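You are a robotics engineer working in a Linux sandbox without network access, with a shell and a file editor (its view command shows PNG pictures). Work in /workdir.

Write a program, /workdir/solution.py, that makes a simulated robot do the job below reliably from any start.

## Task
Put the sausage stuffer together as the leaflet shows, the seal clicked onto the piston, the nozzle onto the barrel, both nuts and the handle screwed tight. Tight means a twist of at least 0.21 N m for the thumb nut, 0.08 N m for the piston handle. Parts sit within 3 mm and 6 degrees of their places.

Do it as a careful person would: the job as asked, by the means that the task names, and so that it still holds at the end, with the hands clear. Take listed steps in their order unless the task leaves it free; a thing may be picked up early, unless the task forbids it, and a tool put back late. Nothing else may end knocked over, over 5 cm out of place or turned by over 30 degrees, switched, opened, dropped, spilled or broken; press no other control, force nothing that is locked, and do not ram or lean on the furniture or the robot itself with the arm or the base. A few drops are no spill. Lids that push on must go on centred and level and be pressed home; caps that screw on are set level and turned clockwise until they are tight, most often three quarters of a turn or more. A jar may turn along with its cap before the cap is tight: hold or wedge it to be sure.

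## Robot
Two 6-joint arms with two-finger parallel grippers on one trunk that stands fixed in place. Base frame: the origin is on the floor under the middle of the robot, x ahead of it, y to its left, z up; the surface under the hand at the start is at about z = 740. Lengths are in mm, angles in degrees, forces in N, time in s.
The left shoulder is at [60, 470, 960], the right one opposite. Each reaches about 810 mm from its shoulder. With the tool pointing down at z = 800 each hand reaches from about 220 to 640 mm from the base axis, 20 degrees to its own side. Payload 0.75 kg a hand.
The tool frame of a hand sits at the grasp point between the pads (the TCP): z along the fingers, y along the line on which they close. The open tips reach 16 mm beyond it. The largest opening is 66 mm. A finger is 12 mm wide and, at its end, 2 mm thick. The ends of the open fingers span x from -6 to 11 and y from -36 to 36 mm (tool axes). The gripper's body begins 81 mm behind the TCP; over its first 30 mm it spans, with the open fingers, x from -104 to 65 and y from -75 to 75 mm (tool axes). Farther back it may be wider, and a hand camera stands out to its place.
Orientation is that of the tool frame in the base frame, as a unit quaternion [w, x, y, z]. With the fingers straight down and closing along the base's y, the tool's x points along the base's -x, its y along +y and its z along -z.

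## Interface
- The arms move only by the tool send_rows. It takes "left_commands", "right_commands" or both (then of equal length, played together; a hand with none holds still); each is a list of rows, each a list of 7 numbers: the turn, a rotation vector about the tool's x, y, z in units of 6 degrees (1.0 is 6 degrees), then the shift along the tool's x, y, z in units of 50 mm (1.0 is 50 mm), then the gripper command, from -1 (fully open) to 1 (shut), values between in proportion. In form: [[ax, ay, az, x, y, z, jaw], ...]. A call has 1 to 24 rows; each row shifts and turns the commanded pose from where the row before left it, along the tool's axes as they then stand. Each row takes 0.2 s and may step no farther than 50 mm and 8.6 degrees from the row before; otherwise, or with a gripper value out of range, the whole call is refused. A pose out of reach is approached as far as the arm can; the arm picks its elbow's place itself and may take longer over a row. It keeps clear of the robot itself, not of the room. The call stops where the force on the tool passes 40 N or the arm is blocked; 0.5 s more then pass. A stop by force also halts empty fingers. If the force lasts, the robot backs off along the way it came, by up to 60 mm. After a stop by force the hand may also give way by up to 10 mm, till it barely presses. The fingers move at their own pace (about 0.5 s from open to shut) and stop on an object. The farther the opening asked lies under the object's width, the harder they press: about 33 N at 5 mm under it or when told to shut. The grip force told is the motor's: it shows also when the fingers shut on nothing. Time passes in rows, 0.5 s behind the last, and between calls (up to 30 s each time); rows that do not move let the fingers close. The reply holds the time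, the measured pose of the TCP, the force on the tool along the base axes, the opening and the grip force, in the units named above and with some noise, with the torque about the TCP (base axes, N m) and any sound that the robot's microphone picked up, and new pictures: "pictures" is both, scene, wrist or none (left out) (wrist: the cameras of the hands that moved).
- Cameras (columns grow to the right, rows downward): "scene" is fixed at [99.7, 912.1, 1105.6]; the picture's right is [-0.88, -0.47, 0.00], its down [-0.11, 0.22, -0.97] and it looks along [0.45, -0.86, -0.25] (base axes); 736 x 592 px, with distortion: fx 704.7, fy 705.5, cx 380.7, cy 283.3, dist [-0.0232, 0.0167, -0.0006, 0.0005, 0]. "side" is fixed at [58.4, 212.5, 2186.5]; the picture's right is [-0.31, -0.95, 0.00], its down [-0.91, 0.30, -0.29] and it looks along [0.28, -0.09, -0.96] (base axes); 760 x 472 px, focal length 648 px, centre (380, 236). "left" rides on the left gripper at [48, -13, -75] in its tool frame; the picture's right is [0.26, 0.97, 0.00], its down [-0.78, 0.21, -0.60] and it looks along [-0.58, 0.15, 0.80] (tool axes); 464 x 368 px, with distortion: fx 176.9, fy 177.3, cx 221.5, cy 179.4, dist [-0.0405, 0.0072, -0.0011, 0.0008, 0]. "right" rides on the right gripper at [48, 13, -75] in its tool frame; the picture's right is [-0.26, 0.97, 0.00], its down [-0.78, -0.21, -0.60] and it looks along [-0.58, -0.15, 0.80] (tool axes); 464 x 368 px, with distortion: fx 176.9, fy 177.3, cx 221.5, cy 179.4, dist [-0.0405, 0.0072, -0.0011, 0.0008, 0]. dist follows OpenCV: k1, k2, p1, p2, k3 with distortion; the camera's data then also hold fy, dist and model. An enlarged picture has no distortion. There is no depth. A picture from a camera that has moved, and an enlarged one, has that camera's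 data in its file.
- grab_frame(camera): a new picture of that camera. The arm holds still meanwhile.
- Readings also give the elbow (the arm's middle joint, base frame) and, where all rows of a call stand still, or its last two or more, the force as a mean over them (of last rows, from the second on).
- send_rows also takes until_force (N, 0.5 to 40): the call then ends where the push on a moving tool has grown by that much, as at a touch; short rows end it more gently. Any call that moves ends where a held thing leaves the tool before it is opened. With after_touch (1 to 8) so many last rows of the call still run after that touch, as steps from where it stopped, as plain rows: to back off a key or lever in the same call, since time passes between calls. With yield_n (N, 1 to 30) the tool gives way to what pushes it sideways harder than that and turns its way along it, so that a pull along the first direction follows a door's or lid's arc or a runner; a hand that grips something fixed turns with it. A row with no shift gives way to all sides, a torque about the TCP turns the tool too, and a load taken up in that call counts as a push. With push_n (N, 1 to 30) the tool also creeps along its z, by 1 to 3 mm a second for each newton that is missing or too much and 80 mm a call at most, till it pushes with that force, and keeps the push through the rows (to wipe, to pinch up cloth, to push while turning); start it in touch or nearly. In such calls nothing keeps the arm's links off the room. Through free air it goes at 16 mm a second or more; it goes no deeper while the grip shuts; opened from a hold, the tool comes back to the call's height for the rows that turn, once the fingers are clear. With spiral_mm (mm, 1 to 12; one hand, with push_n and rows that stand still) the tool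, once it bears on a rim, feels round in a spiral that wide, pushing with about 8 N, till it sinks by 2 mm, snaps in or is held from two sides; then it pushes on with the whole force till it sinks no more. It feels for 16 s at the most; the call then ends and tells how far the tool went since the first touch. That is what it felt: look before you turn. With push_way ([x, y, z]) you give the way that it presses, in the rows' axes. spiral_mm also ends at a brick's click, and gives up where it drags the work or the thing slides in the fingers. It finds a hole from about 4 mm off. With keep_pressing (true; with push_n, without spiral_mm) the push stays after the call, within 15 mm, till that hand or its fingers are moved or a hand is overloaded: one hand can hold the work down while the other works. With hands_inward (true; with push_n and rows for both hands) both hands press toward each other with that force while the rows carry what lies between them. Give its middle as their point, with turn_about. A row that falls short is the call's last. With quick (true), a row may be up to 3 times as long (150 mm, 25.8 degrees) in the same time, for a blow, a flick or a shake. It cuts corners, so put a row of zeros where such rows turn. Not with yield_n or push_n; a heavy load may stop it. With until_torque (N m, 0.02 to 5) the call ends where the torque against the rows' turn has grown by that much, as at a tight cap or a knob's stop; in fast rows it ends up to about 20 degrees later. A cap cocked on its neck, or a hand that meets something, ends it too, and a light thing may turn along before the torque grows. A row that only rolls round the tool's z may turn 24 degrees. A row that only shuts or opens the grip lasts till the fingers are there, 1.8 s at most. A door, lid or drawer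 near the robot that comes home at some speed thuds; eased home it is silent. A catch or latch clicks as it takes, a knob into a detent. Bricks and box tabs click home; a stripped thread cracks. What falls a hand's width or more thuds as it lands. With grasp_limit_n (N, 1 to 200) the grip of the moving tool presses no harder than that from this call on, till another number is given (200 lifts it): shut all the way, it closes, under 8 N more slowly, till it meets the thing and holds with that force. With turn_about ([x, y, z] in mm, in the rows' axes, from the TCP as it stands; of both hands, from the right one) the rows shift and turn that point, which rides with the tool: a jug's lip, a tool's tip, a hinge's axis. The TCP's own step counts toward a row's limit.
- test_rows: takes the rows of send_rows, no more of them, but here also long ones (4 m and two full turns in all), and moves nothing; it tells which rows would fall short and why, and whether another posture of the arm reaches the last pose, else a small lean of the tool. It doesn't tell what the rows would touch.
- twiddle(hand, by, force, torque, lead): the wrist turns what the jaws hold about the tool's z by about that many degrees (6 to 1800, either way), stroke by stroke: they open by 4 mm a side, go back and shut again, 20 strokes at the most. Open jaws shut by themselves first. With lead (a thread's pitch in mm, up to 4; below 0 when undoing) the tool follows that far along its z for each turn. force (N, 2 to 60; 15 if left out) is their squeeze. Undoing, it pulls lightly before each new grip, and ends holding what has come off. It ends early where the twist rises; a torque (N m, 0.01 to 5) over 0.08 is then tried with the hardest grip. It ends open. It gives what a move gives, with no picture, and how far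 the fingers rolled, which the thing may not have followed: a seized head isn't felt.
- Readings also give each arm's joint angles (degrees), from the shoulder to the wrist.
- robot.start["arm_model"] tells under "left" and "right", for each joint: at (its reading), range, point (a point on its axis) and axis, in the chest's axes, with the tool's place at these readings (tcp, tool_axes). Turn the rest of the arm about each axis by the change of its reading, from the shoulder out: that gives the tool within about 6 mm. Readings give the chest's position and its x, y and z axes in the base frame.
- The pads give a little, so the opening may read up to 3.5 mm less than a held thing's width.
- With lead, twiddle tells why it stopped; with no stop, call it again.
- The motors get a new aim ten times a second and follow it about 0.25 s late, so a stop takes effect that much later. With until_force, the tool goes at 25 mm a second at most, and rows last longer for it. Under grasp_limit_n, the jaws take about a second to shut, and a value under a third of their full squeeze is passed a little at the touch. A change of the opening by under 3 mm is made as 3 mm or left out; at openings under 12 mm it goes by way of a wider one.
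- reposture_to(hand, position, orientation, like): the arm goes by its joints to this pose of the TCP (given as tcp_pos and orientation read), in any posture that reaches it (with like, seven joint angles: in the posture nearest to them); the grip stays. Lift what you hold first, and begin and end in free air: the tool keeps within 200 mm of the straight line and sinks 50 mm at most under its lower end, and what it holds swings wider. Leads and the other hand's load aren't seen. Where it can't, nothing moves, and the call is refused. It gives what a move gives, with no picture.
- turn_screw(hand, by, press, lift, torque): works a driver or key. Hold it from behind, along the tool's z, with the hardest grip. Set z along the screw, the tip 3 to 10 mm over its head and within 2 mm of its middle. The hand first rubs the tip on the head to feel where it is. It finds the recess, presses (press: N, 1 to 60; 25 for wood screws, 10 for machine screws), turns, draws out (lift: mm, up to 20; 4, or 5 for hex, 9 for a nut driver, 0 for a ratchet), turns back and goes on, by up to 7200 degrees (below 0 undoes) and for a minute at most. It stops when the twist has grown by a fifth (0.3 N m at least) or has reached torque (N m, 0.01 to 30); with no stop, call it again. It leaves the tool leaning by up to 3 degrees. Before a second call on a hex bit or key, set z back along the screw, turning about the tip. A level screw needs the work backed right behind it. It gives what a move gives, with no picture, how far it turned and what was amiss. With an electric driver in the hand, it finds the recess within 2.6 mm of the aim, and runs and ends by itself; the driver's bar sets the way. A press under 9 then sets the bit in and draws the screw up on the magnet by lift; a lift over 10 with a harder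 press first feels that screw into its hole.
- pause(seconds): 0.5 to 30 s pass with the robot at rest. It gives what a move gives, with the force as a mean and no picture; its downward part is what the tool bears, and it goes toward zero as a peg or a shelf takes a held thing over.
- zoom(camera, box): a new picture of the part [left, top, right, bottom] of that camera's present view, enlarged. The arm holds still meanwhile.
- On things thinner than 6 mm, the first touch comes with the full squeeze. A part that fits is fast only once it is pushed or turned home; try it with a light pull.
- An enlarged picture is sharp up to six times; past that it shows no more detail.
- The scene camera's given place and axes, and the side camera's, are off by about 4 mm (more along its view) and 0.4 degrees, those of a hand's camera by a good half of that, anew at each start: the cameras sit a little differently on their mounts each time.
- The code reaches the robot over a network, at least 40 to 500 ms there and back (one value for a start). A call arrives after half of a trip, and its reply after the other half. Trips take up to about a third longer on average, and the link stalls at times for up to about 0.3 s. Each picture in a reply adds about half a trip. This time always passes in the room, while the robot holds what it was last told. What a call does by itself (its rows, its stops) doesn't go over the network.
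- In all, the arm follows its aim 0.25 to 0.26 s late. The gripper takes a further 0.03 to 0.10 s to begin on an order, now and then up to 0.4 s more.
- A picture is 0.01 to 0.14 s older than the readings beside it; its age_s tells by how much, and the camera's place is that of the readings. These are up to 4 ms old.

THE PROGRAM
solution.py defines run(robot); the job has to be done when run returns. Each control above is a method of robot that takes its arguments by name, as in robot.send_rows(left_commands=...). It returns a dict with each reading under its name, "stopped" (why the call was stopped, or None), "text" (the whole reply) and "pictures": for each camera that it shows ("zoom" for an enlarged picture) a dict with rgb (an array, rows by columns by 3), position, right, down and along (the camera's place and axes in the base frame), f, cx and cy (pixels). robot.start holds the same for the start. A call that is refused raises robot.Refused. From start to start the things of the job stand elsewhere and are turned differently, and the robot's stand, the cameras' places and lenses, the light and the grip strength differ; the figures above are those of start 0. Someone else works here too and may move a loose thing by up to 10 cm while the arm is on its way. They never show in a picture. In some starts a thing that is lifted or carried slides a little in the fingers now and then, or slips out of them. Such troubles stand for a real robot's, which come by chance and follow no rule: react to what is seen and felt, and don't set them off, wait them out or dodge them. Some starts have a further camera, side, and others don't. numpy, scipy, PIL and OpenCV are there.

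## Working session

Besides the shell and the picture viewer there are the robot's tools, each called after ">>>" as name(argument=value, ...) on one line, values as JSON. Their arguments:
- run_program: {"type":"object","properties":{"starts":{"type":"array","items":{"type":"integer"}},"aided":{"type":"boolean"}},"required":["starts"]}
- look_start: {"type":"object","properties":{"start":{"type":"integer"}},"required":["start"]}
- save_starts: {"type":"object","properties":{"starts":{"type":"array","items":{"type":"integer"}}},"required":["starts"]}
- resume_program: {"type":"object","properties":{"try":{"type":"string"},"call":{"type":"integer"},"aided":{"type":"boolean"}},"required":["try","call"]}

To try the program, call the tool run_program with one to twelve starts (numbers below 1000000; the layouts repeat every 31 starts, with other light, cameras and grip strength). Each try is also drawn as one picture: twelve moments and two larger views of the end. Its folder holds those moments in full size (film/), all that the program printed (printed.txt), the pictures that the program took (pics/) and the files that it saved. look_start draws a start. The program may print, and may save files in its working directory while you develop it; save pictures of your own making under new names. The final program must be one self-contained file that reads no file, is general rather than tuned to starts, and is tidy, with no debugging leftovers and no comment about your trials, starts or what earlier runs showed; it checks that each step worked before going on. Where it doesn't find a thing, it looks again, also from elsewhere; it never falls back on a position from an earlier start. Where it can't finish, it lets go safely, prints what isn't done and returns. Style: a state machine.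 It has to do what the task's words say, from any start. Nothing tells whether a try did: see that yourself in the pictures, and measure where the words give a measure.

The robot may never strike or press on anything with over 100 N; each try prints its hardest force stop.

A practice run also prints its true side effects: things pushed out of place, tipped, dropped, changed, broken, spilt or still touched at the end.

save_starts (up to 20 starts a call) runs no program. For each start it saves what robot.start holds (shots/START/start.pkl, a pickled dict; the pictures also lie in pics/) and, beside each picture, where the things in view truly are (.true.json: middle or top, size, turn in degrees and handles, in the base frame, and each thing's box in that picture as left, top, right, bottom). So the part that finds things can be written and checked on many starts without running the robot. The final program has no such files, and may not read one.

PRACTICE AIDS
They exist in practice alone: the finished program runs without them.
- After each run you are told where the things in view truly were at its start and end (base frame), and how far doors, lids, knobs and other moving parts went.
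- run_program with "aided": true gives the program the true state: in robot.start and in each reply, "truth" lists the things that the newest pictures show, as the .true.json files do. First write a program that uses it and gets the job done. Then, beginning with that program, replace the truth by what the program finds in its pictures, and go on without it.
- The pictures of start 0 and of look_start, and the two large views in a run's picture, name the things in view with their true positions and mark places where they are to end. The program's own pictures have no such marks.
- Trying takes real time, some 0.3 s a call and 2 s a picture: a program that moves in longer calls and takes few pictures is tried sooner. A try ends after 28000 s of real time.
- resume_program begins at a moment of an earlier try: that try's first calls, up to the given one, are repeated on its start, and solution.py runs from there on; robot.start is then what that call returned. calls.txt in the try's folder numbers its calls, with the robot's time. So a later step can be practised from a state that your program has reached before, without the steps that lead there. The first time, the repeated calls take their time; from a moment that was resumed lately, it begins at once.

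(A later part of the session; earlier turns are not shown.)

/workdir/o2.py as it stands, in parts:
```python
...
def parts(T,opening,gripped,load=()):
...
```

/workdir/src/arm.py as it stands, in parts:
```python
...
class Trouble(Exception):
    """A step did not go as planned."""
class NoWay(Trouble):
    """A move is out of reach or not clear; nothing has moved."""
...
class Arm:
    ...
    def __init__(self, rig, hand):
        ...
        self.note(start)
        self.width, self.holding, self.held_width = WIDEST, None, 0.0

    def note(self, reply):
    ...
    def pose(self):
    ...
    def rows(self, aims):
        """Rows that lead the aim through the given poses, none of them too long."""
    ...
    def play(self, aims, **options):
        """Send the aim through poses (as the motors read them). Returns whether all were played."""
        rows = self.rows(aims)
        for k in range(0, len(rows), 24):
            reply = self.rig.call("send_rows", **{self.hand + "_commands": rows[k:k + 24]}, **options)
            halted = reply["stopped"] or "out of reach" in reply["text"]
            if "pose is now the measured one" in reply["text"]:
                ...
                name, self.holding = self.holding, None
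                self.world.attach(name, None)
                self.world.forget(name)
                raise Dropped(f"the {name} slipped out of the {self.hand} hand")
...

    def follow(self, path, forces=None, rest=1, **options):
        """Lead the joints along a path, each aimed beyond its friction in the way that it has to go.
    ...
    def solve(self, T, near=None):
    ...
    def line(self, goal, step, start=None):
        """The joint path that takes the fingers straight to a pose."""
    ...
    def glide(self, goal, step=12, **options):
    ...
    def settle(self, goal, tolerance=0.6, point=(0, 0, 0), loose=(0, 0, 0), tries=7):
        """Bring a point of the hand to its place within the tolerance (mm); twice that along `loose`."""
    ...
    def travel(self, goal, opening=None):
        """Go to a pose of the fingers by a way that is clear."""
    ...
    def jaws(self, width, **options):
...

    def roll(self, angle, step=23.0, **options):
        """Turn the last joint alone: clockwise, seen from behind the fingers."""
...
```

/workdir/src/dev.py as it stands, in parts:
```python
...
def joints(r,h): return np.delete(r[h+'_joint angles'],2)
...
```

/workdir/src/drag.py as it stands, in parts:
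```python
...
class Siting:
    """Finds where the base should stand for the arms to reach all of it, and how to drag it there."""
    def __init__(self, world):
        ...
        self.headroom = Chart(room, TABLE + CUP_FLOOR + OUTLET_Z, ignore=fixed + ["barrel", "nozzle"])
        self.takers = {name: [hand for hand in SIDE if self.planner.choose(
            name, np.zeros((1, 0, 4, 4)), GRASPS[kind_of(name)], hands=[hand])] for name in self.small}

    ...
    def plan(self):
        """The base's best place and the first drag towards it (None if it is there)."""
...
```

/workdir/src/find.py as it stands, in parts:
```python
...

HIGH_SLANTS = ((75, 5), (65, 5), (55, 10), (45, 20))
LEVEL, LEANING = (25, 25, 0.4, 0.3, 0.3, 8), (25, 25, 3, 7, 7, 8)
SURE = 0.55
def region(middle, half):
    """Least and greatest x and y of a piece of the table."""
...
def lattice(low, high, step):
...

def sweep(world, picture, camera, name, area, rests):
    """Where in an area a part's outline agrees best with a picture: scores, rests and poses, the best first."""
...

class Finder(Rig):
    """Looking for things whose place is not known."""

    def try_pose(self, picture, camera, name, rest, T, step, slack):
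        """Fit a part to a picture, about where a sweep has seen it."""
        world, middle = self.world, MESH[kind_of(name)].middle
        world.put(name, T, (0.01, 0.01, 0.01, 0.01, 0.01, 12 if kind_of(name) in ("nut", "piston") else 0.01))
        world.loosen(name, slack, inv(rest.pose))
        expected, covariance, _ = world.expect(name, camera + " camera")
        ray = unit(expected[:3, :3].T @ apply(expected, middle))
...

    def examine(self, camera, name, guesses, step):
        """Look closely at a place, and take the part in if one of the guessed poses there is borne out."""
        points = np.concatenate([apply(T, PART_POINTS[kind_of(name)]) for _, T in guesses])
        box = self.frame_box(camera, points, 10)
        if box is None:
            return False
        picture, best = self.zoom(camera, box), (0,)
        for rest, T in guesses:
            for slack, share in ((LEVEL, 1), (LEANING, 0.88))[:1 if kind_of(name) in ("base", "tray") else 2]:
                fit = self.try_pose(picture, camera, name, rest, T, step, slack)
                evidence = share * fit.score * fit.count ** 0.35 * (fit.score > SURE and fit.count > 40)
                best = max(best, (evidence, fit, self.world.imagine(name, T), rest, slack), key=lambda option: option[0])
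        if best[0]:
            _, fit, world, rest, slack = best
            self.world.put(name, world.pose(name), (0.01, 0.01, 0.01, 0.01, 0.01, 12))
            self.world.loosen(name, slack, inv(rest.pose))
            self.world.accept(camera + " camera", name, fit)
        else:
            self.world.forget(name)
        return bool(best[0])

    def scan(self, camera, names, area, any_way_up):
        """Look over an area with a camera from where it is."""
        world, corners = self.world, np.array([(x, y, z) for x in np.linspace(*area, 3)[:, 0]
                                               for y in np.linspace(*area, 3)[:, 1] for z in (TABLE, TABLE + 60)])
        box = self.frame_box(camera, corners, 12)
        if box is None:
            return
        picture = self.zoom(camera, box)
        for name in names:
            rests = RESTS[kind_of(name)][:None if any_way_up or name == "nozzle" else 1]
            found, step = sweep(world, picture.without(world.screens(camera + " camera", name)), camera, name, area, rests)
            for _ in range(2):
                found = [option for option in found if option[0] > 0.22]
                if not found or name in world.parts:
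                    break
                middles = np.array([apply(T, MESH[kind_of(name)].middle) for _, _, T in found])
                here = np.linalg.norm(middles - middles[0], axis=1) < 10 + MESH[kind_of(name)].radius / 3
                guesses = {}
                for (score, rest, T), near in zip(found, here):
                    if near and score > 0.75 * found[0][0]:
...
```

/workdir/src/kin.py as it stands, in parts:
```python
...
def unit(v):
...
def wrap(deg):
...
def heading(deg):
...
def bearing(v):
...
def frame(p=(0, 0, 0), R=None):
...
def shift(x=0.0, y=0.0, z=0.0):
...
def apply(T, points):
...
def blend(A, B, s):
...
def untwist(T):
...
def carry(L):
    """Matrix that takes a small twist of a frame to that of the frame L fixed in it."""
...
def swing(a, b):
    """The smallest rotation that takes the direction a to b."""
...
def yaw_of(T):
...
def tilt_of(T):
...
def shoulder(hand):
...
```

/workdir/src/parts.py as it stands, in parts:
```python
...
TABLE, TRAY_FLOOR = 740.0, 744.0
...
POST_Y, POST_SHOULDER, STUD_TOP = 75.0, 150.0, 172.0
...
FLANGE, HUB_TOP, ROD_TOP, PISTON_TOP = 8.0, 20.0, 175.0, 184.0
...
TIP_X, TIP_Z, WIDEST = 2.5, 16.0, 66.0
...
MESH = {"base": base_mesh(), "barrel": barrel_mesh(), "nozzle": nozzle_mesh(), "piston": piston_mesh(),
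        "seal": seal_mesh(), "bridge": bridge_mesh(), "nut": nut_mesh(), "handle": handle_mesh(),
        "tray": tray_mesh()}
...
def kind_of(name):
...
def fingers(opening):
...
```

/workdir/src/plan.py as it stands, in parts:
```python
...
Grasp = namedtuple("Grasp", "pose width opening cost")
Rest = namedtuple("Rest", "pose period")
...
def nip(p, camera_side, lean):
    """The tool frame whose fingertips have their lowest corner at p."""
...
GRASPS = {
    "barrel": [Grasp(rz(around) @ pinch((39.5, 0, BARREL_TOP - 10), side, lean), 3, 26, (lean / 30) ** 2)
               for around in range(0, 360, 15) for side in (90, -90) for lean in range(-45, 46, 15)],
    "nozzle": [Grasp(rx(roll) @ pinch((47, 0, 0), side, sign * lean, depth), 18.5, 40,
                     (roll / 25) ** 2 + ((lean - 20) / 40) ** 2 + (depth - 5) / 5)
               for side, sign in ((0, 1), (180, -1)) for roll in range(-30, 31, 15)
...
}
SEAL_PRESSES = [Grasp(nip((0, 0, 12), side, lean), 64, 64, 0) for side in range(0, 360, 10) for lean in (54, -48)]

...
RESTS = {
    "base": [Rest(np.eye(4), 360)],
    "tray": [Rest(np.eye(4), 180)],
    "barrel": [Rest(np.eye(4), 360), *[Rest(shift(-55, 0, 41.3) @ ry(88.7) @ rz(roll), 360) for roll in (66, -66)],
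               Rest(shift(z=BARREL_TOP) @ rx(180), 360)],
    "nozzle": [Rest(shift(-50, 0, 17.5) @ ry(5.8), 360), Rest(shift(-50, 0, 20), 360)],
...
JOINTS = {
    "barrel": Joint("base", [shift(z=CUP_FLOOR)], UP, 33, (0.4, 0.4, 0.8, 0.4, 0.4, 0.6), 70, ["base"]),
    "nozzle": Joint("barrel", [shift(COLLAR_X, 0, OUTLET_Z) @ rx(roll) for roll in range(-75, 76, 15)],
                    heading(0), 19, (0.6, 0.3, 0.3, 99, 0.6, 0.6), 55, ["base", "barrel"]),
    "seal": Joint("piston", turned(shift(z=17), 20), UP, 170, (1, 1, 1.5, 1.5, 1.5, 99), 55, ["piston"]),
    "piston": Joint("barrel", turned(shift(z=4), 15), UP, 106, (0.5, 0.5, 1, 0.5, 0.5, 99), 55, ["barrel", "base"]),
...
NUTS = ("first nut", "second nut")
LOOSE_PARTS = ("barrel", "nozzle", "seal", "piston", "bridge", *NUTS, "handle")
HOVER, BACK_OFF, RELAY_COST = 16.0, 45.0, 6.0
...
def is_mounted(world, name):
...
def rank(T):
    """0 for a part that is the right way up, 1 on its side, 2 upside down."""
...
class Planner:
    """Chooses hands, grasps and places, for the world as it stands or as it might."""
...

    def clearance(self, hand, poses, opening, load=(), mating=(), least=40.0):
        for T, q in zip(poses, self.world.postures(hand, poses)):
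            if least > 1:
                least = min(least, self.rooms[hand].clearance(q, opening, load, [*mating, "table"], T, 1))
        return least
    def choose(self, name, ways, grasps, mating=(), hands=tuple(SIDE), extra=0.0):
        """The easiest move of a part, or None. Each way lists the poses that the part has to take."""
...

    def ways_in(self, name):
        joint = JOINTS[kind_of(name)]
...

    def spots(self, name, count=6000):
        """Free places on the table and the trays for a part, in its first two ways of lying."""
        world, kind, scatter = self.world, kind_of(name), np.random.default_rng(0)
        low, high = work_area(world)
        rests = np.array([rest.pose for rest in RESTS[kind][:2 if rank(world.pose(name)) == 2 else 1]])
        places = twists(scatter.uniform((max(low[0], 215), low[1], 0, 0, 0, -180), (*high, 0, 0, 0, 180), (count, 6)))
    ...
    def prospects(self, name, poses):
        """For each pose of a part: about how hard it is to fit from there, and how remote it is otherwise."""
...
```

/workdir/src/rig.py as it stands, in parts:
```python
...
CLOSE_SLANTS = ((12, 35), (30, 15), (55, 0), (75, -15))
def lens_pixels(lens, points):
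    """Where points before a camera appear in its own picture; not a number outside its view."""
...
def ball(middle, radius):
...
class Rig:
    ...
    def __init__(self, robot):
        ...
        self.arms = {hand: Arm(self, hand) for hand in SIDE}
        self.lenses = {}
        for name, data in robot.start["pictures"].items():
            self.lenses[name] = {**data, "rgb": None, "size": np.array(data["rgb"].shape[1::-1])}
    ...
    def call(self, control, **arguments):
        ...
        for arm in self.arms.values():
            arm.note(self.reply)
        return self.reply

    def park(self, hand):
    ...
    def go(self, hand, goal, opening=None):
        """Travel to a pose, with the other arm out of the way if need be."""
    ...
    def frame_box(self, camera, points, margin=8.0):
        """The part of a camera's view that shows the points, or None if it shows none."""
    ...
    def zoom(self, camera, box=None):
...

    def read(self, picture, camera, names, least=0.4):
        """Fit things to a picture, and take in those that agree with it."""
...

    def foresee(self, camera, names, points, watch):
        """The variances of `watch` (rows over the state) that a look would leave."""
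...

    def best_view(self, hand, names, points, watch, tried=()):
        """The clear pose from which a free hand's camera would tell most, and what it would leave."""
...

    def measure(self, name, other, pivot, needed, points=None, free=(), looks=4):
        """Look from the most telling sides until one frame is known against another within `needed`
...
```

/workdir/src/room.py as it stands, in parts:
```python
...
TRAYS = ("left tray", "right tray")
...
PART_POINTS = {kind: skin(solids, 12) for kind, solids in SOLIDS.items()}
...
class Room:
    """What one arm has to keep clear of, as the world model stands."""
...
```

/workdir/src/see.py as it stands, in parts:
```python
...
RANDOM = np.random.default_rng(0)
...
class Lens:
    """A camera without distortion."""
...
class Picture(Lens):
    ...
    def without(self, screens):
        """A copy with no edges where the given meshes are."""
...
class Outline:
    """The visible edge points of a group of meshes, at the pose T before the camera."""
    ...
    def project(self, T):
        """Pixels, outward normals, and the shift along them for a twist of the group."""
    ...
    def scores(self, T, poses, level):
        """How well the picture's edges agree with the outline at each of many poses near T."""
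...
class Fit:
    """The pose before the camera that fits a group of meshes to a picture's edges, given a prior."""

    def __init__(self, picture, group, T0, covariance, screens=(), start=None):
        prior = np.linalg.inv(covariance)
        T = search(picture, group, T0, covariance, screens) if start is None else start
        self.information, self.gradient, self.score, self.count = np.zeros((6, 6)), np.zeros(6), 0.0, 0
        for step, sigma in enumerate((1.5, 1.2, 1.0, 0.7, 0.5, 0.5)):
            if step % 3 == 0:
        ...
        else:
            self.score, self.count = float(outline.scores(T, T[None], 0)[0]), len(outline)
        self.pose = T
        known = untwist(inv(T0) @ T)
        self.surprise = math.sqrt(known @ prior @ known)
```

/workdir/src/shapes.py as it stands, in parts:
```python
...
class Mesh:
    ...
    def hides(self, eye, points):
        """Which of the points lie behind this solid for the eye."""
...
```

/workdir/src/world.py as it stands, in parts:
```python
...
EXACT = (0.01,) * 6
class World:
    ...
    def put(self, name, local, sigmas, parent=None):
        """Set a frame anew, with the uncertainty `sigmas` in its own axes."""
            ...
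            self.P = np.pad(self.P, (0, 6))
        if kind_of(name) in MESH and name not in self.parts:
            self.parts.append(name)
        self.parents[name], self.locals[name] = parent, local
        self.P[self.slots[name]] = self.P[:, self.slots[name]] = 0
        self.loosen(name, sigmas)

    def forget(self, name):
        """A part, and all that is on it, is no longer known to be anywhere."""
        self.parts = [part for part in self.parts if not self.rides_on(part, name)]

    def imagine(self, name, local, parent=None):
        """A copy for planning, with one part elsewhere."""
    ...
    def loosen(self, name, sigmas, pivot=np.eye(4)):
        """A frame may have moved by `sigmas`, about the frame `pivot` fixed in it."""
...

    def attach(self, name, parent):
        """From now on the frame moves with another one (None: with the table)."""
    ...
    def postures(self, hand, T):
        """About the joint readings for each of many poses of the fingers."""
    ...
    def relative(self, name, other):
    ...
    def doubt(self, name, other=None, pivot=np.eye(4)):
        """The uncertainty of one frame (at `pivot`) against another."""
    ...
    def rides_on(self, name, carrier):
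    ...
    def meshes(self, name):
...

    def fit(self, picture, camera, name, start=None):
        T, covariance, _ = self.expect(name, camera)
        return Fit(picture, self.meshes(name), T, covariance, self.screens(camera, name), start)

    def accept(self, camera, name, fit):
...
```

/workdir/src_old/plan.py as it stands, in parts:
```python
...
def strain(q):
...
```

```bash
cd /workdir; for r in 021_start55; do echo "#### $r"; tail -n +3 runs/$r/solution.py | cut -c1-260; done; for r in 021_start55 023_start55 024_start55 025_start55; do echo "#### $r"; grep -v '^  pic' runs/$r/log.txt | cut -c1-190 | grep -v SAVED; done
```

```text
#### 021_start55
def run(robot):
    job=Hands(robot); W=job.world; seed(job,robot.start)
    job.park('right'); calibrate(job,'left'); job.park('left'); calibrate(job,'right'); job.park('right')
    job.look('scene',['base'])
    save(job,'cal')
    hand,a,grasp,seat=fetch(job,'barrel','base',[shift(z=CUP_FLOOR)],UP,33,['base'])
    tool,d=bring(job,hand,'barrel','base',seat,UP,33,(.3,.3,.6,.4,.4,.5),75)
    for z,f in ((26,0),(0,0),(0,5)):
        a.push(tool(z),f*d); rel(job,'barrel','base','push')
    a.push(a.pose)
    job.let_go(hand,'barrel','base',26); a.glide(a.pose@shift(z=-45))
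    W.loosen('barrel',(1,1,2,1,1,1)); job.look(hand,['base','barrel']); job.look('scene',['base','barrel']); rel(job,'barrel','base')
    save(job,'barrel')
    hand,a,grasp,seat=fetch(job,'nozzle','barrel',[shift(COLLAR_X,0,OUTLET_Z)@rx(r) for r in range(-75,76,15)],(1,0,0),19,['base','barrel'])
    tool,d=bring(job,hand,'nozzle','barrel',seat,(1,0,0),19,(.6,.3,.3,9,.6,.6))
    save(job,'hover')
    for x,f in ((14,0),(0,0),(0,5),(0,10),(0,14),(0,18),(0,22),(0,26)):
        a.push(tool(x),f*d,rest=3); rel(job,'nozzle','barrel','push %d %d'%(x,f)); say('   along',a.force@d,a.opening)
        if 'click' in job.reply['text']: break
    a.push(a.pose)
    job.let_go(hand,'nozzle','barrel',40); a.glide(a.pose@shift(z=-45))
    W.loosen('nozzle',(5,1,1,1,1,1)); W.loosen('base',(5,5,.1,.1,.1,2)); job.look(hand,['base','barrel','nozzle']); job.look('scene',['base','barrel','nozzle']); rel(job,'nozzle','barrel'); rel(job,'barrel','base'); rel(job,'base',None)
    job.look(hand,['nozzle'],ball(W.pose('nozzle')[:3,3],30))
    save(job,'nozzle')
    hand,a,grasp,seat=fetch(job,'seal','piston',[shift(z=FLANGE)@rz(r) for r in range(0,360,20)],UP,180,['piston'])
    save(job,'sealheld')
#### 021_start55
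skip 10
left errors [-0.    0.01  0.26  0.12 -1.05  0.32] doubt [0.63 0.43 0.74 0.16 0.16 0.17]
skip 10
right errors [-1.78 -0.33  0.15  6.53 -1.15  0.53] doubt [0.68 0.43 0.8  0.17 0.17 0.18]
TAKE barrel left lean 0 (-35.0 -18.5 100.0 | yaw -60.0 tilt 180.0)
taken tool (485.7 435.7 843.8 | yaw 117.8 tilt 179.8) open 3.2 F [ 0.9 -0.4  0.2] M [ 0.01 -0.05  0.  ] call 32
lifted tool (483.4 436.6 878.5 | yaw 117.8 tilt 179.4) open 3.2 F [ 0.9  0.3 -3.8] M [ 0.09 -0.15 -0.02] call 33
in hand [-0.43  1.02 -0.24 -0.51  0.14  1.23] [0.32 0.36 0.53 0.18 0.18 0.27] open 3.2
 barrel in base (-4.9 -1.2 57.9 | yaw 0.6 tilt 0.5) sd [0.2 0.2 0.3 0.1 0.1 0.1] F [ 2.6 -3.8 -2.7] call 38
 barrel in base (-1.9 -1.3 56.1 | yaw 0.2 tilt 0.1) sd [0.2 0.2 0.3 0.1 0.1 0.1] F [ 3.1 -3.8 -3.3] call 40
settled barrel in base (0.5 -1.5 53.2 | yaw -0.0 tilt 0.5) sd [0.3 0.3 0.3 0.1 0.1 0.1] F [-0.6  1.5 -4.2] call 47
push barrel in base (-0.0 1.1 48.5 | yaw -0.1 tilt 0.3) sd [0.3 0.4 0.4 0.1 0.1 0.1] F [-0.2 -0.1 -1.8] call 48
push barrel in base (0.2 1.1 21.9 | yaw -0.1 tilt 0.3) sd [0.4 0.5 0.4 0.1 0.1 0.1] F [-0.3 -0.3 -1.7] call 49
push barrel in base (0.2 0.2 18.8 | yaw 0.1 tilt 0.1) sd [0.4 0.5 0.5 0.1 0.1 0.1] F [ 1.2 -1.2  4.8] call 50
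 barrel in base (-0.3 -0.3 18.7 | yaw 0.0 tilt 0.1) sd [0.2 0.2 0.2 0.1 0.1 0.2] F  call 55
TAKE nozzle left lean 0 (45.0 0.0 5.0 | yaw 0.0 tilt 180.0)
taken tool (312.7 287.2 770.2 | yaw 178.3 tilt 179.6) open 17.0 F [-0.2  0.4  0.2] M [-0.01 -0.05 -0.05] call 68
lifted tool (312.6 287.2 809.6 | yaw 178.6 tilt 179.6) open 17.0 F [ 0.  -1.1 -2.5] M [ 0.02  0.   -0.03] call 69
in hand [-0.47  0.09  0.36 -0.24  0.56  0.43] [0.32 0.25 0.42 2.72 0.47 0.21] open 17.0
 nozzle in barrel (83.6 -0.4 21.1 | yaw 0.4 tilt 0.2) sd [0.3 0.3 0.3 2.5 0.3 0.2] F [ 1.6 -3.7 -0.9] call 79
 nozzle in barrel (78.3 -2.3 20.7 | yaw 0.4 tilt 0.9) sd [0.3 0.2 0.2 2.3 0.2 0.2] F [ 1.5 -4.9 -1.1] call 81
settled nozzle in barrel (76.7 0.4 23.8 | yaw -0.1 tilt 0.1) sd [0.4 0.4 0.4 2.3 0.2 0.2] F [-1.8  4.5  0.9] call 88
push 14 0 nozzle in barrel (74.1 0.3 21.4 | yaw -0.6 tilt 0.3) sd [0.4 0.4 0.4 2.3 0.2 0.2] F [ 0.8 -5.7 -0.9] call 89
   along -2.909489179557079 16.0
push 0 0 nozzle in barrel (67.7 -0.7 23.3 | yaw -1.4 tilt 0.8) sd [0.4 0.4 0.4 2.3 0.2 0.2] F [-0.8 -5.7 -1.4] call 90
   along -4.177056392421849 16.0
push 0 5 nozzle in barrel (61.4 -0.5 22.9 | yaw -0.3 tilt 0.2) sd [0.5 0.4 0.4 2.3 0.2 0.2] F [-5.8 -1.6  0.6] call 91
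   along -5.541358456588578 16.0
push 0 10 nozzle in barrel (60.1 -0.9 21.2 | yaw -0.9 tilt 0.1) sd [0.5 0.4 0.4 2.3 0.2 0.2] F [ -5.6 -10.7  -1.4] call 92
   along -11.057626855692588 16.0
push 0 14 nozzle in barrel (59.5 -0.9 20.9 | yaw -0.7 tilt 0.2) sd [0.5 0.4 0.4 2.3 0.2 0.2] F [-11.   -6.5  -1. ] call 93
   along -12.643824508781535 16.0
  call 94 send_rows None heard: snap
push 0 18 nozzle in barrel (55.1 -1.3 21.0 | yaw -0.3 tilt 0.4) sd [0.5 0.4 0.4 2.3 0.2 0.2] F [-10.6 -17.1  -3.2] call 94
   along -18.978376312638776 16.0
  call 95 send_rows stopped in row 12 (left hand): the arm was blocked; the commanded pose is now the measured one stopped in row 12 (left hand): the arm was blocked; the commanded pose is n
push 0 22 nozzle in barrel (55.3 -1.0 21.6 | yaw -0.5 tilt 0.2) sd [0.5 0.4 0.5 2.3 0.2 0.2] F [-15.3 -12.2  -0.1] call 95
   along -19.56385525766197 16.0
  call 96 send_rows None heard: pop
push 0 26 nozzle in barrel (74.8 -3.3 18.9 | yaw -1.3 tilt 0.8) sd [0.5 0.5 0.5 2.3 0.2 0.2] F [-7.5 -8.4  1. ] call 96
   along -11.094454242882085 15.7
  call 97 send_rows None left hand out of reach, approached as far as the arm can: row 3 (row 3: the arm would meet the robot's body; short by 13.0 mm and 1.0 degrees)
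 nozzle in barrel (117.4 -9.4 22.0 | yaw -3.0 tilt 2.7) sd [0.6 0.7 0.8 2.5 0.8 0.5] F  call 101
 barrel in base (-0.2 -0.1 18.7 | yaw -0.1 tilt 0.1) sd [0.2 0.2 0.2 0.1 0.1 0.1] F  call 101
 base in None (362.7 11.2 739.9 | yaw -141.5 tilt 0.1) sd [1.7 1.7 0.3 0.2 0.2 0.2] F  call 101
#### 023_start55
skip 10
left errors [-0.03  0.07  0.26  0.2  -1.07  0.27] doubt [0.63 0.43 0.74 0.16 0.16 0.17]
skip 10
right errors [-1.79 -0.29  0.13  6.52 -1.17  0.51] doubt [0.67 0.43 0.8  0.17 0.17 0.18]
TAKE barrel left lean 0 (-35.0 -18.5 100.0 | yaw -60.0 tilt 180.0)
taken tool (487.2 436.3 844.0 | yaw 118.5 tilt 179.7) open 3.2 F [-1.4 -0.   4. ] M [ 0.05  0.01 -0.01] call 33
lifted tool (485.5 437.0 879.0 | yaw 118.7 tilt 179.2) open 3.2 F [ 0.1  0.5 -4.7] M [ 0.08 -0.15 -0.05] call 34
in hand [-0.65  0.99  0.24 -0.53  0.01  1.7 ] [0.33 0.36 0.53 0.18 0.18 0.27] open 3.2
 barrel in base (-2.1 2.2 64.8 | yaw 0.5 tilt 0.5) sd [0.2 0.3 0.7 0.1 0.1 0.2] F [-0.6  0.6 -3.7] call 38
 barrel in base (-0.2 0.5 56.0 | yaw -0.0 tilt 0.4) sd [0.2 0.2 0.3 0.1 0.1 0.1] F [-0.6  0.2 -1.7] call 40
settled barrel in base (-0.2 0.5 56.0 | yaw -0.0 tilt 0.4) sd [0.2 0.2 0.3 0.1 0.1 0.1] F [-0.6  0.2 -1.7] call 40
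in barrel in base (-0.3 1.0 18.8 | yaw -0.0 tilt 0.4) sd [0.4 0.5 0.4 0.1 0.1 0.1] F [ 0.5 -0.6  6.9] call 41
TAKE seal right lean 44 (-2.1 33.8 17.7 | yaw -10.0 tilt 136.0)
taken tool (458.1 -270.5 762.5 | yaw -97.7 tilt 135.7) open 6.7 F [-2.3 -2.3  1. ] M [ 0.05 -0.04  0.03] call 58
lifted tool (458.2 -269.6 802.6 | yaw -97.6 tilt 136.0) open 6.7 F [ 3.2  1.6 -1.1] M [-0.01  0.    0.03] call 59
in hand [ 0.06 -0.88  0.45  0.54 -0.76 -0.7 ] [0.23 0.19 0.42 0.41 0.42 0.99] open 6.7
 seal in piston (-1.9 -2.0 197.1 | yaw 0.5 tilt 0.6) sd [0.6 0.9 0.7 0.2 0.2 0.8] F [0.4 0.  0.1] call 63
 seal in piston (-0.3 -0.4 194.1 | yaw -0.1 tilt 0.1) sd [0.5 0.8 0.7 0.2 0.1 0.6] F [-2.4 -0.5  0.7] call 65
settled seal in piston (-0.5 0.4 192.0 | yaw -0.1 tilt 0.3) sd [0.5 0.8 0.7 0.2 0.1 0.6] F [ 1.4  1.5 -1.2] call 67
in hand [-0.29 -0.9   0.89  0.18 -0.34 -0.73] [0.22 0.18 0.39 0.25 0.22 0.58] open 6.7
 seal in piston (1.1 1.7 39.0 | yaw -0.1 tilt 0.3) sd [0.2 0.2 0.5 0.2 0.2 0.6] F [-1.3 -1.7  0.8] call 69
 seal in piston (-1.8 0.5 27.7 | yaw 0.0 tilt 0.1) sd [0.1 0.2 0.2 0.1 0.1 0.4] F [-0.6  0.4  0.7] call 71
in hand [-0.28 -0.9   0.77  0.28 -0.22 -0.75] [0.19 0.15 0.34 0.2  0.17 0.45] open 6.7
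 seal in piston (-0.4 0.4 23.0 | yaw 0.4 tilt 0.3) sd [0.2 0.2 0.3 0.1 0.1 0.4] F [ 0.7  1.1 -1.4] call 73
push seal in piston (0.1 -0.0 17.2 | yaw 0.2 tilt 0.2) sd [0.2 0.3 0.3 0.1 0.1 0.4] F [-2.  -0.6  1.3] call 74
 seal in piston (0.0 -0.0 9.2 | yaw 0.4 tilt 0.3) sd [0.1 0.2 0.2 0.1 0.1 0.5] F  call 79
PRESS lean 48 (-6.9 8.2 24.0 | yaw -50.0 tilt 132.0)
press z=16.1 tool (430.4 -385.5 784.3 | yaw -107.7 tilt 132.3) open 64.0 F [-1.5 -1.1  0.9] M [-0.02  0.07 -0.04] call 85
press z=12.2 tool (429.9 -385.8 780.3 | yaw -107.7 tilt 131.9) open 64.0 F [-2.1 -1.   2.3] M [-0.03  0.04  0.04] call 86
press z=12.0 tool (432.3 -385.9 780.1 | yaw -108.0 tilt 132.0) open 64.0 F [-2.  -0.8  7.8] M [-0.01  0.15 -0.02] call 87
press z=11.7 tool (432.1 -386.5 779.7 | yaw -108.0 tilt 131.8) open 64.0 F [ 0.6  0.4 15.7] M [-0.04  0.22 -0.06] call 88
  call 89 send_rows None heard: snap
press z=10.6 tool (430.7 -387.0 778.6 | yaw -107.8 tilt 131.6) open 64.0 F [ 0.1  0.6 23.4] M [-0.13  0.17 -0.04] call 89
 seal in piston (0.1 -0.0 8.2 | yaw 0.4 tilt 0.1) sd [0.1 0.2 0.2 0.1 0.1 0.5] F  call 92
#### 024_start55
TAKE piston right lean 20 (-0.3 0.6 163.4 | yaw -60.0 tilt 160.0)
taken tool (427.7 -395.9 907.8 | yaw -118.3 tilt 159.9) open 15.4 F [2.3 0.7 0.1] M [ 0.09  0.13 -0.02] call 104
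lifted tool (423.7 -396.0 943.4 | yaw -118.0 tilt 160.3) open 15.4 F [ 0.   0.3 -4.1] M [ 0.02 -0.02  0.03] call 105
in hand [-0.43 -0.    0.06  0.28  0.21  1.11] [0.39 0.49 0.87 0.25 0.17 0.91] open 15.4
 piston in barrel (0.1 0.9 115.6 | yaw 74.9 tilt 0.3) sd [0.2 0.2 0.3 0.1 0.1 0.5] F [ 3.1  4.8 -1.4] call 111
 piston in barrel (0.5 1.2 114.1 | yaw 74.9 tilt 0.4) sd [0.2 0.2 0.3 0.1 0.1 0.4] F [ 2.3  5.1 -1.3] call 113
settled piston in barrel (-0.1 0.5 112.4 | yaw 75.1 tilt 0.3) sd [0.2 0.2 0.3 0.1 0.1 0.4] F [ 2.   5.9 -2.7] call 115
in hand [-0.43 -0.02  0.28  0.14  0.17  0.81] [0.32 0.36 0.51 0.14 0.12 0.3 ] open 15.4
push 98 piston in barrel (-0.8 0.0 100.5 | yaw 75.1 tilt 0.2) sd [0.4 0.4 0.4 0.2 0.1 0.5] F [ 2.6  4.9 -1.9] call 116
push 80 piston in barrel (-0.5 0.0 84.8 | yaw 75.2 tilt 0.1) sd [0.5 0.5 0.5 0.2 0.1 0.5] F [ 2.2  3.2 -2. ] call 117
push 50 piston in barrel (-0.8 -0.7 56.2 | yaw 75.2 tilt 0.2) sd [0.6 0.6 0.5 0.2 0.2 0.5] F [-0.1 -0.6 -1.2] call 118
push 20 piston in barrel (-0.9 0.0 25.7 | yaw 75.1 tilt 0.2) sd [0.7 0.7 0.6 0.2 0.2 0.5] F [ 0.2  0.4 -1.6] call 119
push 4 piston in barrel (-0.9 -0.2 9.8 | yaw 75.3 tilt 0.4) sd [0.7 0.8 0.6 0.2 0.2 0.5] F [-0.1  0.2 -1.6] call 120
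push 0 piston in barrel (-1.3 -0.1 6.8 | yaw 75.2 tilt 0.4) sd [0.7 0.8 0.6 0.2 0.2 0.5] F [-0.1  0.2 -1.7] call 121
push -2 piston in barrel (-1.5 -0.1 4.9 | yaw 75.0 tilt 0.4) sd [0.7 0.8 0.6 0.2 0.2 0.5] F [-0.5 -0.7  0.5] call 122
 piston in barrel (-0.1 0.4 3.9 | yaw 75.2 tilt 0.1) sd [0.3 0.3 0.7 0.2 0.2 0.5] F  call 127
#### 025_start55
TAKE bridge right lean 30 (-0.0 -3.2 19.1 | yaw 90.0 tilt 150.0)
taken tool (326.0 -335.9 762.9 | yaw -87.6 tilt 150.2) open 33.6 F [-0.   0.3  2.4] M [ 0.1  -0.11  0.07] call 136
lifted tool (324.7 -336.9 801.0 | yaw -87.5 tilt 150.1) open 33.6 F [ 1.3  1.2 -4. ] M [ 0.05 -0.06  0.02] call 137
in hand [-0.89 -0.6  -0.01 -2.31  0.31 -0.88] [0.37 0.26 0.64 0.32 1.49 0.15] open 33.6
 bridge in base (-0.2 0.3 215.6 | yaw 179.7 tilt 3.4) sd [0.3 0.3 0.3 0.1 0.2 0.2] F [ 2.   2.4 -2.4] call 144
 bridge in base (1.8 0.5 210.3 | yaw -180.0 tilt 0.2) sd [0.3 0.3 0.3 0.1 0.2 0.1] F [ 3.3  4.4 -1.4] call 146
settled bridge in base (0.3 0.0 209.9 | yaw -180.0 tilt 0.2) sd [0.3 0.3 0.3 0.1 0.2 0.1] F [-1.6 -2.4 -2.9] call 148
in hand [-0.74 -0.09 -0.28  0.67  0.19  0.73] [0.18 0.24 0.51 0.17 0.26 0.14] open 33.6
 bridge in piston (-0.1 -0.4 187.2 | yaw 104.6 tilt 0.0) sd [0.7 0.5 0.7 0.2 0.2 0.4] F [-1.6 -2.4 -2.9] call 148
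push 48 bridge in base (-0.8 0.7 200.3 | yaw 179.9 tilt 0.1) sd [0.4 0.3 0.3 0.1 0.2 0.1] F [-0.1 -0.  -1.4] call 149
push 42 bridge in base (-1.1 0.7 192.9 | yaw 179.9 tilt 0.1) sd [0.4 0.4 0.3 0.1 0.2 0.1] F [ 3.   4.  -1.7] call 150
push 34 bridge in base (-0.2 -0.1 186.0 | yaw 179.8 tilt 0.1) sd [0.4 0.4 0.4 0.1 0.2 0.2] F [ 1.4  1.9 -1.5] call 151
push 26 bridge in base (-0.8 0.0 179.1 | yaw 179.7 tilt 0.1) sd [0.4 0.4 0.4 0.1 0.2 0.2] F [ 0.2  0.1 -1.2] call 152
 bridge in base (-1.0 -0.0 179.1 | yaw 179.7 tilt 0.2) sd [0.3 0.3 0.4 0.1 0.2 0.1] F [ 0.2  0.1 -1.2] call 153
settled bridge in base (-0.4 0.3 175.9 | yaw 179.9 tilt 0.3) sd [0.3 0.3 0.4 0.1 0.2 0.1] F [ 3.8  3.1 -2.5] call 156
push 16 bridge in base (-0.0 0.2 167.6 | yaw 179.8 tilt 0.1) sd [0.3 0.3 0.4 0.1 0.2 0.1] F [ 0.2  0.3 -1.1] call 157
push 8 bridge in base (-0.2 0.5 159.1 | yaw 179.6 tilt 0.1) sd [0.3 0.4 0.4 0.1 0.2 0.1] F [ 0.5  0.3 -1.2] call 158
push 0 bridge in base (-0.3 0.1 151.7 | yaw -180.0 tilt 0.3) sd [0.3 0.4 0.4 0.1 0.2 0.1] F [ 0.2  0.5 -1.2] call 159
push -2 bridge in base (0.4 0.0 150.3 | yaw -179.8 tilt 0.2) sd [0.3 0.4 0.4 0.1 0.2 0.1] F [-2.3 -3.  -1.3] call 160
 bridge in base (0.3 0.0 150.2 | yaw -179.6 tilt 0.7) sd [0.4 0.3 0.3 0.1 0.2 0.2] F  call 165
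```

```bash
cd /workdir && cp -r src src_033 && python3 - <<'E'
import re
def sub(f,a,b,n=1):
    s=open('src/'+f).read(); assert s.count(a)>=1,(f,a); open('src/'+f,'w').write(s.replace(a,b) if n==0 else s.replace(a,b,n))
# see: how convincing a fit is
sub('see.py','''        self.information, self.gradient, self.score, self.count = np.zeros((6, 6)), np.zeros(6), 0.0, 0
''','''        self.information, self.gradient = np.zeros((6, 6)), np.zeros(6)
        self.score, self.count, self.spread = 0.0, 0, 0.0
''')
sub('see.py','''            self.score, self.count = float(outline.scores(T, T[None], 0)[0]), len(outline)
''','''            self.score, self.count = float(outline.scores(T, T[None], 0)[0]), len(outline)
            self.spread = math.sqrt(np.trace(J.T @ J @ covariance) / len(J))
''')
sub('see.py','''        self.surprise = math.sqrt(known @ prior @ known)
''','''        self.surprise = math.sqrt(known @ prior @ known)

    @property
    def convincing(self):
        """The wider the search was (`spread`, in pixels), the better the edges have to agree."""
        return (self.count >= 20 and self.surprise < 6 and self.score > 0.4 + 0.01 * min(self.spread, 15)
                and self.score * math.sqrt(self.count) > 2 + 1.2 * math.log1p(self.spread))
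''')
sub('see.py','''    def __init__(self, picture, group, T0, covariance, screens=(), start=None):
        prior = np.linalg.inv(covariance)
        T = search(picture, group, T0, covariance, screens) if start is None else start
''','''    def __init__(self, picture, group, T0, covariance, screens=()):
        prior, T = np.linalg.inv(covariance), search(picture, group, T0, covariance, screens)
''')
# world
sub('world.py','''        if kind_of(name) in MESH and name not in self.parts:
            self.parts.append(name)
        self.parents[name], self.locals[name] = parent, local
''','''        self.parents[name], self.locals[name] = parent, local
        self.parts = self.parts + [part for part in self.parents if kind_of(part) in MESH
                                   and part not in self.parts and self.rides_on(part, name)]
''')
sub('world.py','''        self.parts = [part for part in self.parts if not self.rides_on(part, name)]
''','''        self.attach(name, None)
        self.parts = [part for part in self.parts if not self.rides_on(part, name)]
''')
sub('world.py','''    def attach(self, name, parent):''','''    def pivot(self, name):
        """The frame in a part about which it is apt to move: the hand that holds it, or its middle, set level."""
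        if self.parents[name] in SIDE:
            return inv(self.locals[name])
        return frame(MESH[kind_of(name)].middle * [1, 1, tilt_of(self.pose(name)) > 30], self.pose(name)[:3, :3].T)

    def loosened(self, name, sigmas):
        """A copy in which a part may have moved by `sigmas` about its pivot."""
        other = copy.copy(self)
        other.P = self.P.copy()
        other.loosen(name, sigmas, self.pivot(name))
        return other

    def attach(self, name, parent):''')
sub('world.py','''    def fit(self, picture, camera, name, start=None):
        T, covariance, _ = self.expect(name, camera)
        return Fit(picture, self.meshes(name), T, covariance, self.screens(camera, name), start)
''','''    def fit(self, picture, camera, name):
        T, covariance, _ = self.expect(name, camera)
        return Fit(picture, self.meshes(name), T, covariance, self.screens(camera, name))
''')
sub('plan.py','''"tray": [Rest(np.eye(4), 180)]''','''"tray": [Rest(rz(105), 180)]''')
sub('plan.py','''SEAL_PRESSES = [Grasp(nip((0, 0, 12), side, lean), 64, 64, 0) for side in range(0, 360, 10) for lean in (54, -48)]''',
'''PRESS_GAP = 6.0
SEAL_PRESSES = [Grasp(nip((0, 0, 12 + PRESS_GAP), side, lean), 64, 64, 0)
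                for side in range(0, 360, 10) for lean in (54, -48)]''')
sub('plan.py','''    def ways_in(self, name):''','''    def take(self, name, grasps, hands=tuple(SIDE)):
        """The easiest way of merely taking hold of a part, or None."""
        return self.choose(name, np.zeros((1, 0, 4, 4)), grasps, hands=hands)

    def onward(self, hand, ways, mating=(), extra=0.0):
        """The easiest of some ways for the part that a hand holds, or None."""
        load, opening = self.world.group(hand), self.world.openings[hand] + 7
        held = next(local for part, local in load if self.world.parents[part] == hand)
        costs, options = strain(self.world.postures(hand, ways @ inv(held))).max(1) + extra, []
        for w in np.argsort(costs)[:min(60, np.isfinite(costs).sum())]:
            if not options or costs[w] < min(options)[0]:
                least = self.clearance(hand, ways[w, ::-1] @ inv(held), opening, load, mating, floor=-2)
                options += [(costs[w] + (max(9 - least, 0) / 4) ** 2, w)] if least > -2 else []
        return ways[min(options)[1]] if options else None

    def ways_in(self, name):''')
sub('plan.py','''mating=(), least=40.0):
        for T, q in zip(poses, self.world.postures(hand, poses)):
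            if least > 1:
                least = min(least, self.rooms[hand].clearance(q, opening, load, [*mating, "table"], T, 1))''',
'''mating=(), least=40.0, floor=1.0):
        for T, q in zip(poses, self.world.postures(hand, poses)):
            if least > floor:
                least = min(least, self.rooms[hand].clearance(q, opening, load, [*mating, "table"], T, floor))''')
sub('drag.py','''        self.takers = {name: [hand for hand in SIDE if self.planner.choose(
            name, np.zeros((1, 0, 4, 4)), GRASPS[kind_of(name)], hands=[hand])] for name in self.small}''',
'''        self.takers = {name: [hand for hand in SIDE if self.planner.take(name, GRASPS[kind_of(name)], [hand])]
                       for name in self.small}''')
sub('arm.py','''                self.world.attach(name, None)
''','')
sub('arm.py','''        rows = self.rows(aims)
        for k in range(0, len(rows), 24):
            reply = self.rig.call("send_rows", **{self.hand + "_commands": rows[k:k + 24]}, **options)
''','''        rows = self.rows(aims)
        for k in range(0, len(rows), 24):
            reply = self.rig.call("send_rows", **{self.hand + "_commands": rows[k:k + 24]}, **options)
''')
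# rig
s=open('src/rig.py').read()
a=s.index('    def read(self'); b=s.index('    def foresee')
s=s[:a]+'''    def read(self, picture, camera, names, slack=None):
        """Fit things to a picture, and take in those that agree with it. The first may have moved by `slack`."""
        world, seen = self.world, {}
        for name in names:
            fit = world.fit(picture, camera + " camera", name)
            if slack and name == names[0]:
                loose = world.loosened(name, slack)
                moved = loose.fit(picture, camera + " camera", name)
                if moved.convincing and (not fit.convincing or moved.score > fit.score + 0.08):
                    world.P, fit = loose.P, moved
            if fit.convincing:
                world.accept(camera + " camera", name, fit)
                seen[name] = fit
        return seen

    def look(self, camera, names, points=None, slack=None):
        """Take an enlarged picture of things (or of given points on them) and correct the model by it."""
        points = np.concatenate([self.points(name) for name in names]) if points is None else points
        world = self.world.loosened(names[0], slack) if slack else self.world
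        T, covariance, _ = world.expect(names[0], camera + " camera")
        middle = apply(inv(world.pose(names[0])), points.mean(0))
        A = carry(frame(middle))[:3]
        blur = math.sqrt(np.trace(A @ covariance @ A.T)) / max(np.linalg.norm(apply(T, middle)), 50)
        box = self.frame_box(camera, points, 6 + (1.2 if slack else 2) * blur * self.lenses[camera]["f"])
        return {} if box is None else self.read(self.zoom(camera, box), camera, names, slack)

    def visible(self, camera, points):
        """Which of the points a camera has in view."""
        X = apply(inv(self.world.pose(camera + " camera")), points)
        shown = ~np.isnan(lens_pixels(self.lenses[camera], X)[:, 0])
        for mesh, T in self.world.screens(camera + " camera", None):
            shown[shown] = ~mesh.hides(inv(T)[:3, 3], apply(inv(T), X[shown]))
        return shown

'''+s[b:]
a=s.index('    def best_view'); b=s.index('    def measure')
s=s[:a]+'''    def rate_views(self, hand, poses, judge, most):
        """Some clear ones among poses of a hand, each with what `judge` says while the model has the hand there."""
        arm, room = self.arms[hand], Room(self.world, hand)
        kept, options = self.world.joints[hand], []
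        for T in RANDOM.permutation(poses):
            q = self.world.postures(hand, T)
            if (len(options) < most and np.isfinite(strain(q))
                    and room.clearance(q, arm.opening, arm.load, T=T, enough=20) > 20):
                self.world.joints[hand] = q
                options.append((judge(), hand, T))
        self.world.joints[hand] = kept
        return options

'''+'''    def measure(self, name, other, pivot, needed, points=None, free=(), looks=5, slack=None):
        """Look from the most telling sides until two things have been seen and one is known against the other
        within `needed` (at `pivot`). The hands `free` may move for it. Returns whether both were seen."""
        world, seen, tried = self.world, set(), []
        names = [n for n in (other, name) if n not in SIDE and n is not None]
        points = np.concatenate([self.points(n) for n in names]) if points is None else points
        cameras = [camera for camera in self.lenses if camera != "side"]
        for _ in range(looks):
            if seen == set(names) and (world.doubt(name, other, pivot) < needed).all():
                break
            watch = carry(pivot) @ world.relative(name, other)[1] / np.array(needed)[:, None]
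            unseen = set(names) - seen
            options = [(self.foresee(camera, names, points, watch, unseen), camera, None) for camera in cameras]
            if not options or min(options)[0] > 1.5:
                for hand in free:
                    poses = [T for T in viewpoints(hand, points.mean(0), (160, 230, 320), CLOSE_SLANTS)
                             if all(gap(T, old)[0] > 50 for old in tried)]
                    options += self.rate_views(
                        hand, poses, lambda: 1.3 * self.foresee(hand, names, points, watch, unseen), 15)
            if not options:
                break
            _, camera, T = min(options, key=lambda option: option[0])
            if T is not None:
                tried.append(T)
                try:
                    self.arms[camera].travel(T)
                except NoWay:
                    continue
            cameras = [c for c in cameras if c != camera]
            seen |= set(self.look(camera, names, points, None if names[0] in seen else slack))
        return seen == set(names)
'''
a=s.index('    def foresee'); b=s.index('    def rate_views')
s=s[:a]+'''    def foresee(self, camera, names, points, watch, unseen):
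        """The variance of `watch` (rows over the state) that a look would leave, and a cost for what stays unseen."""
        world, lens, P, cost = self.world, self.lenses[camera], self.world.P, 3.0 * len(unseen)
        box = self.frame_box(camera, points)
        if box is not None:
            scale = lens["size"][0] / (box[2] - box[0])
            view = Lens(lens["f"] * scale, (np.array([lens["cx"], lens["cy"]]) - box[:2]) * scale, lens["size"])
            for name in names:
                T, J = world.relative(name, camera + " camera")
                outline = Outline(view, world.meshes(name), T, world.screens(camera + " camera", name), spacing=12)
                if len(outline) >= 10:
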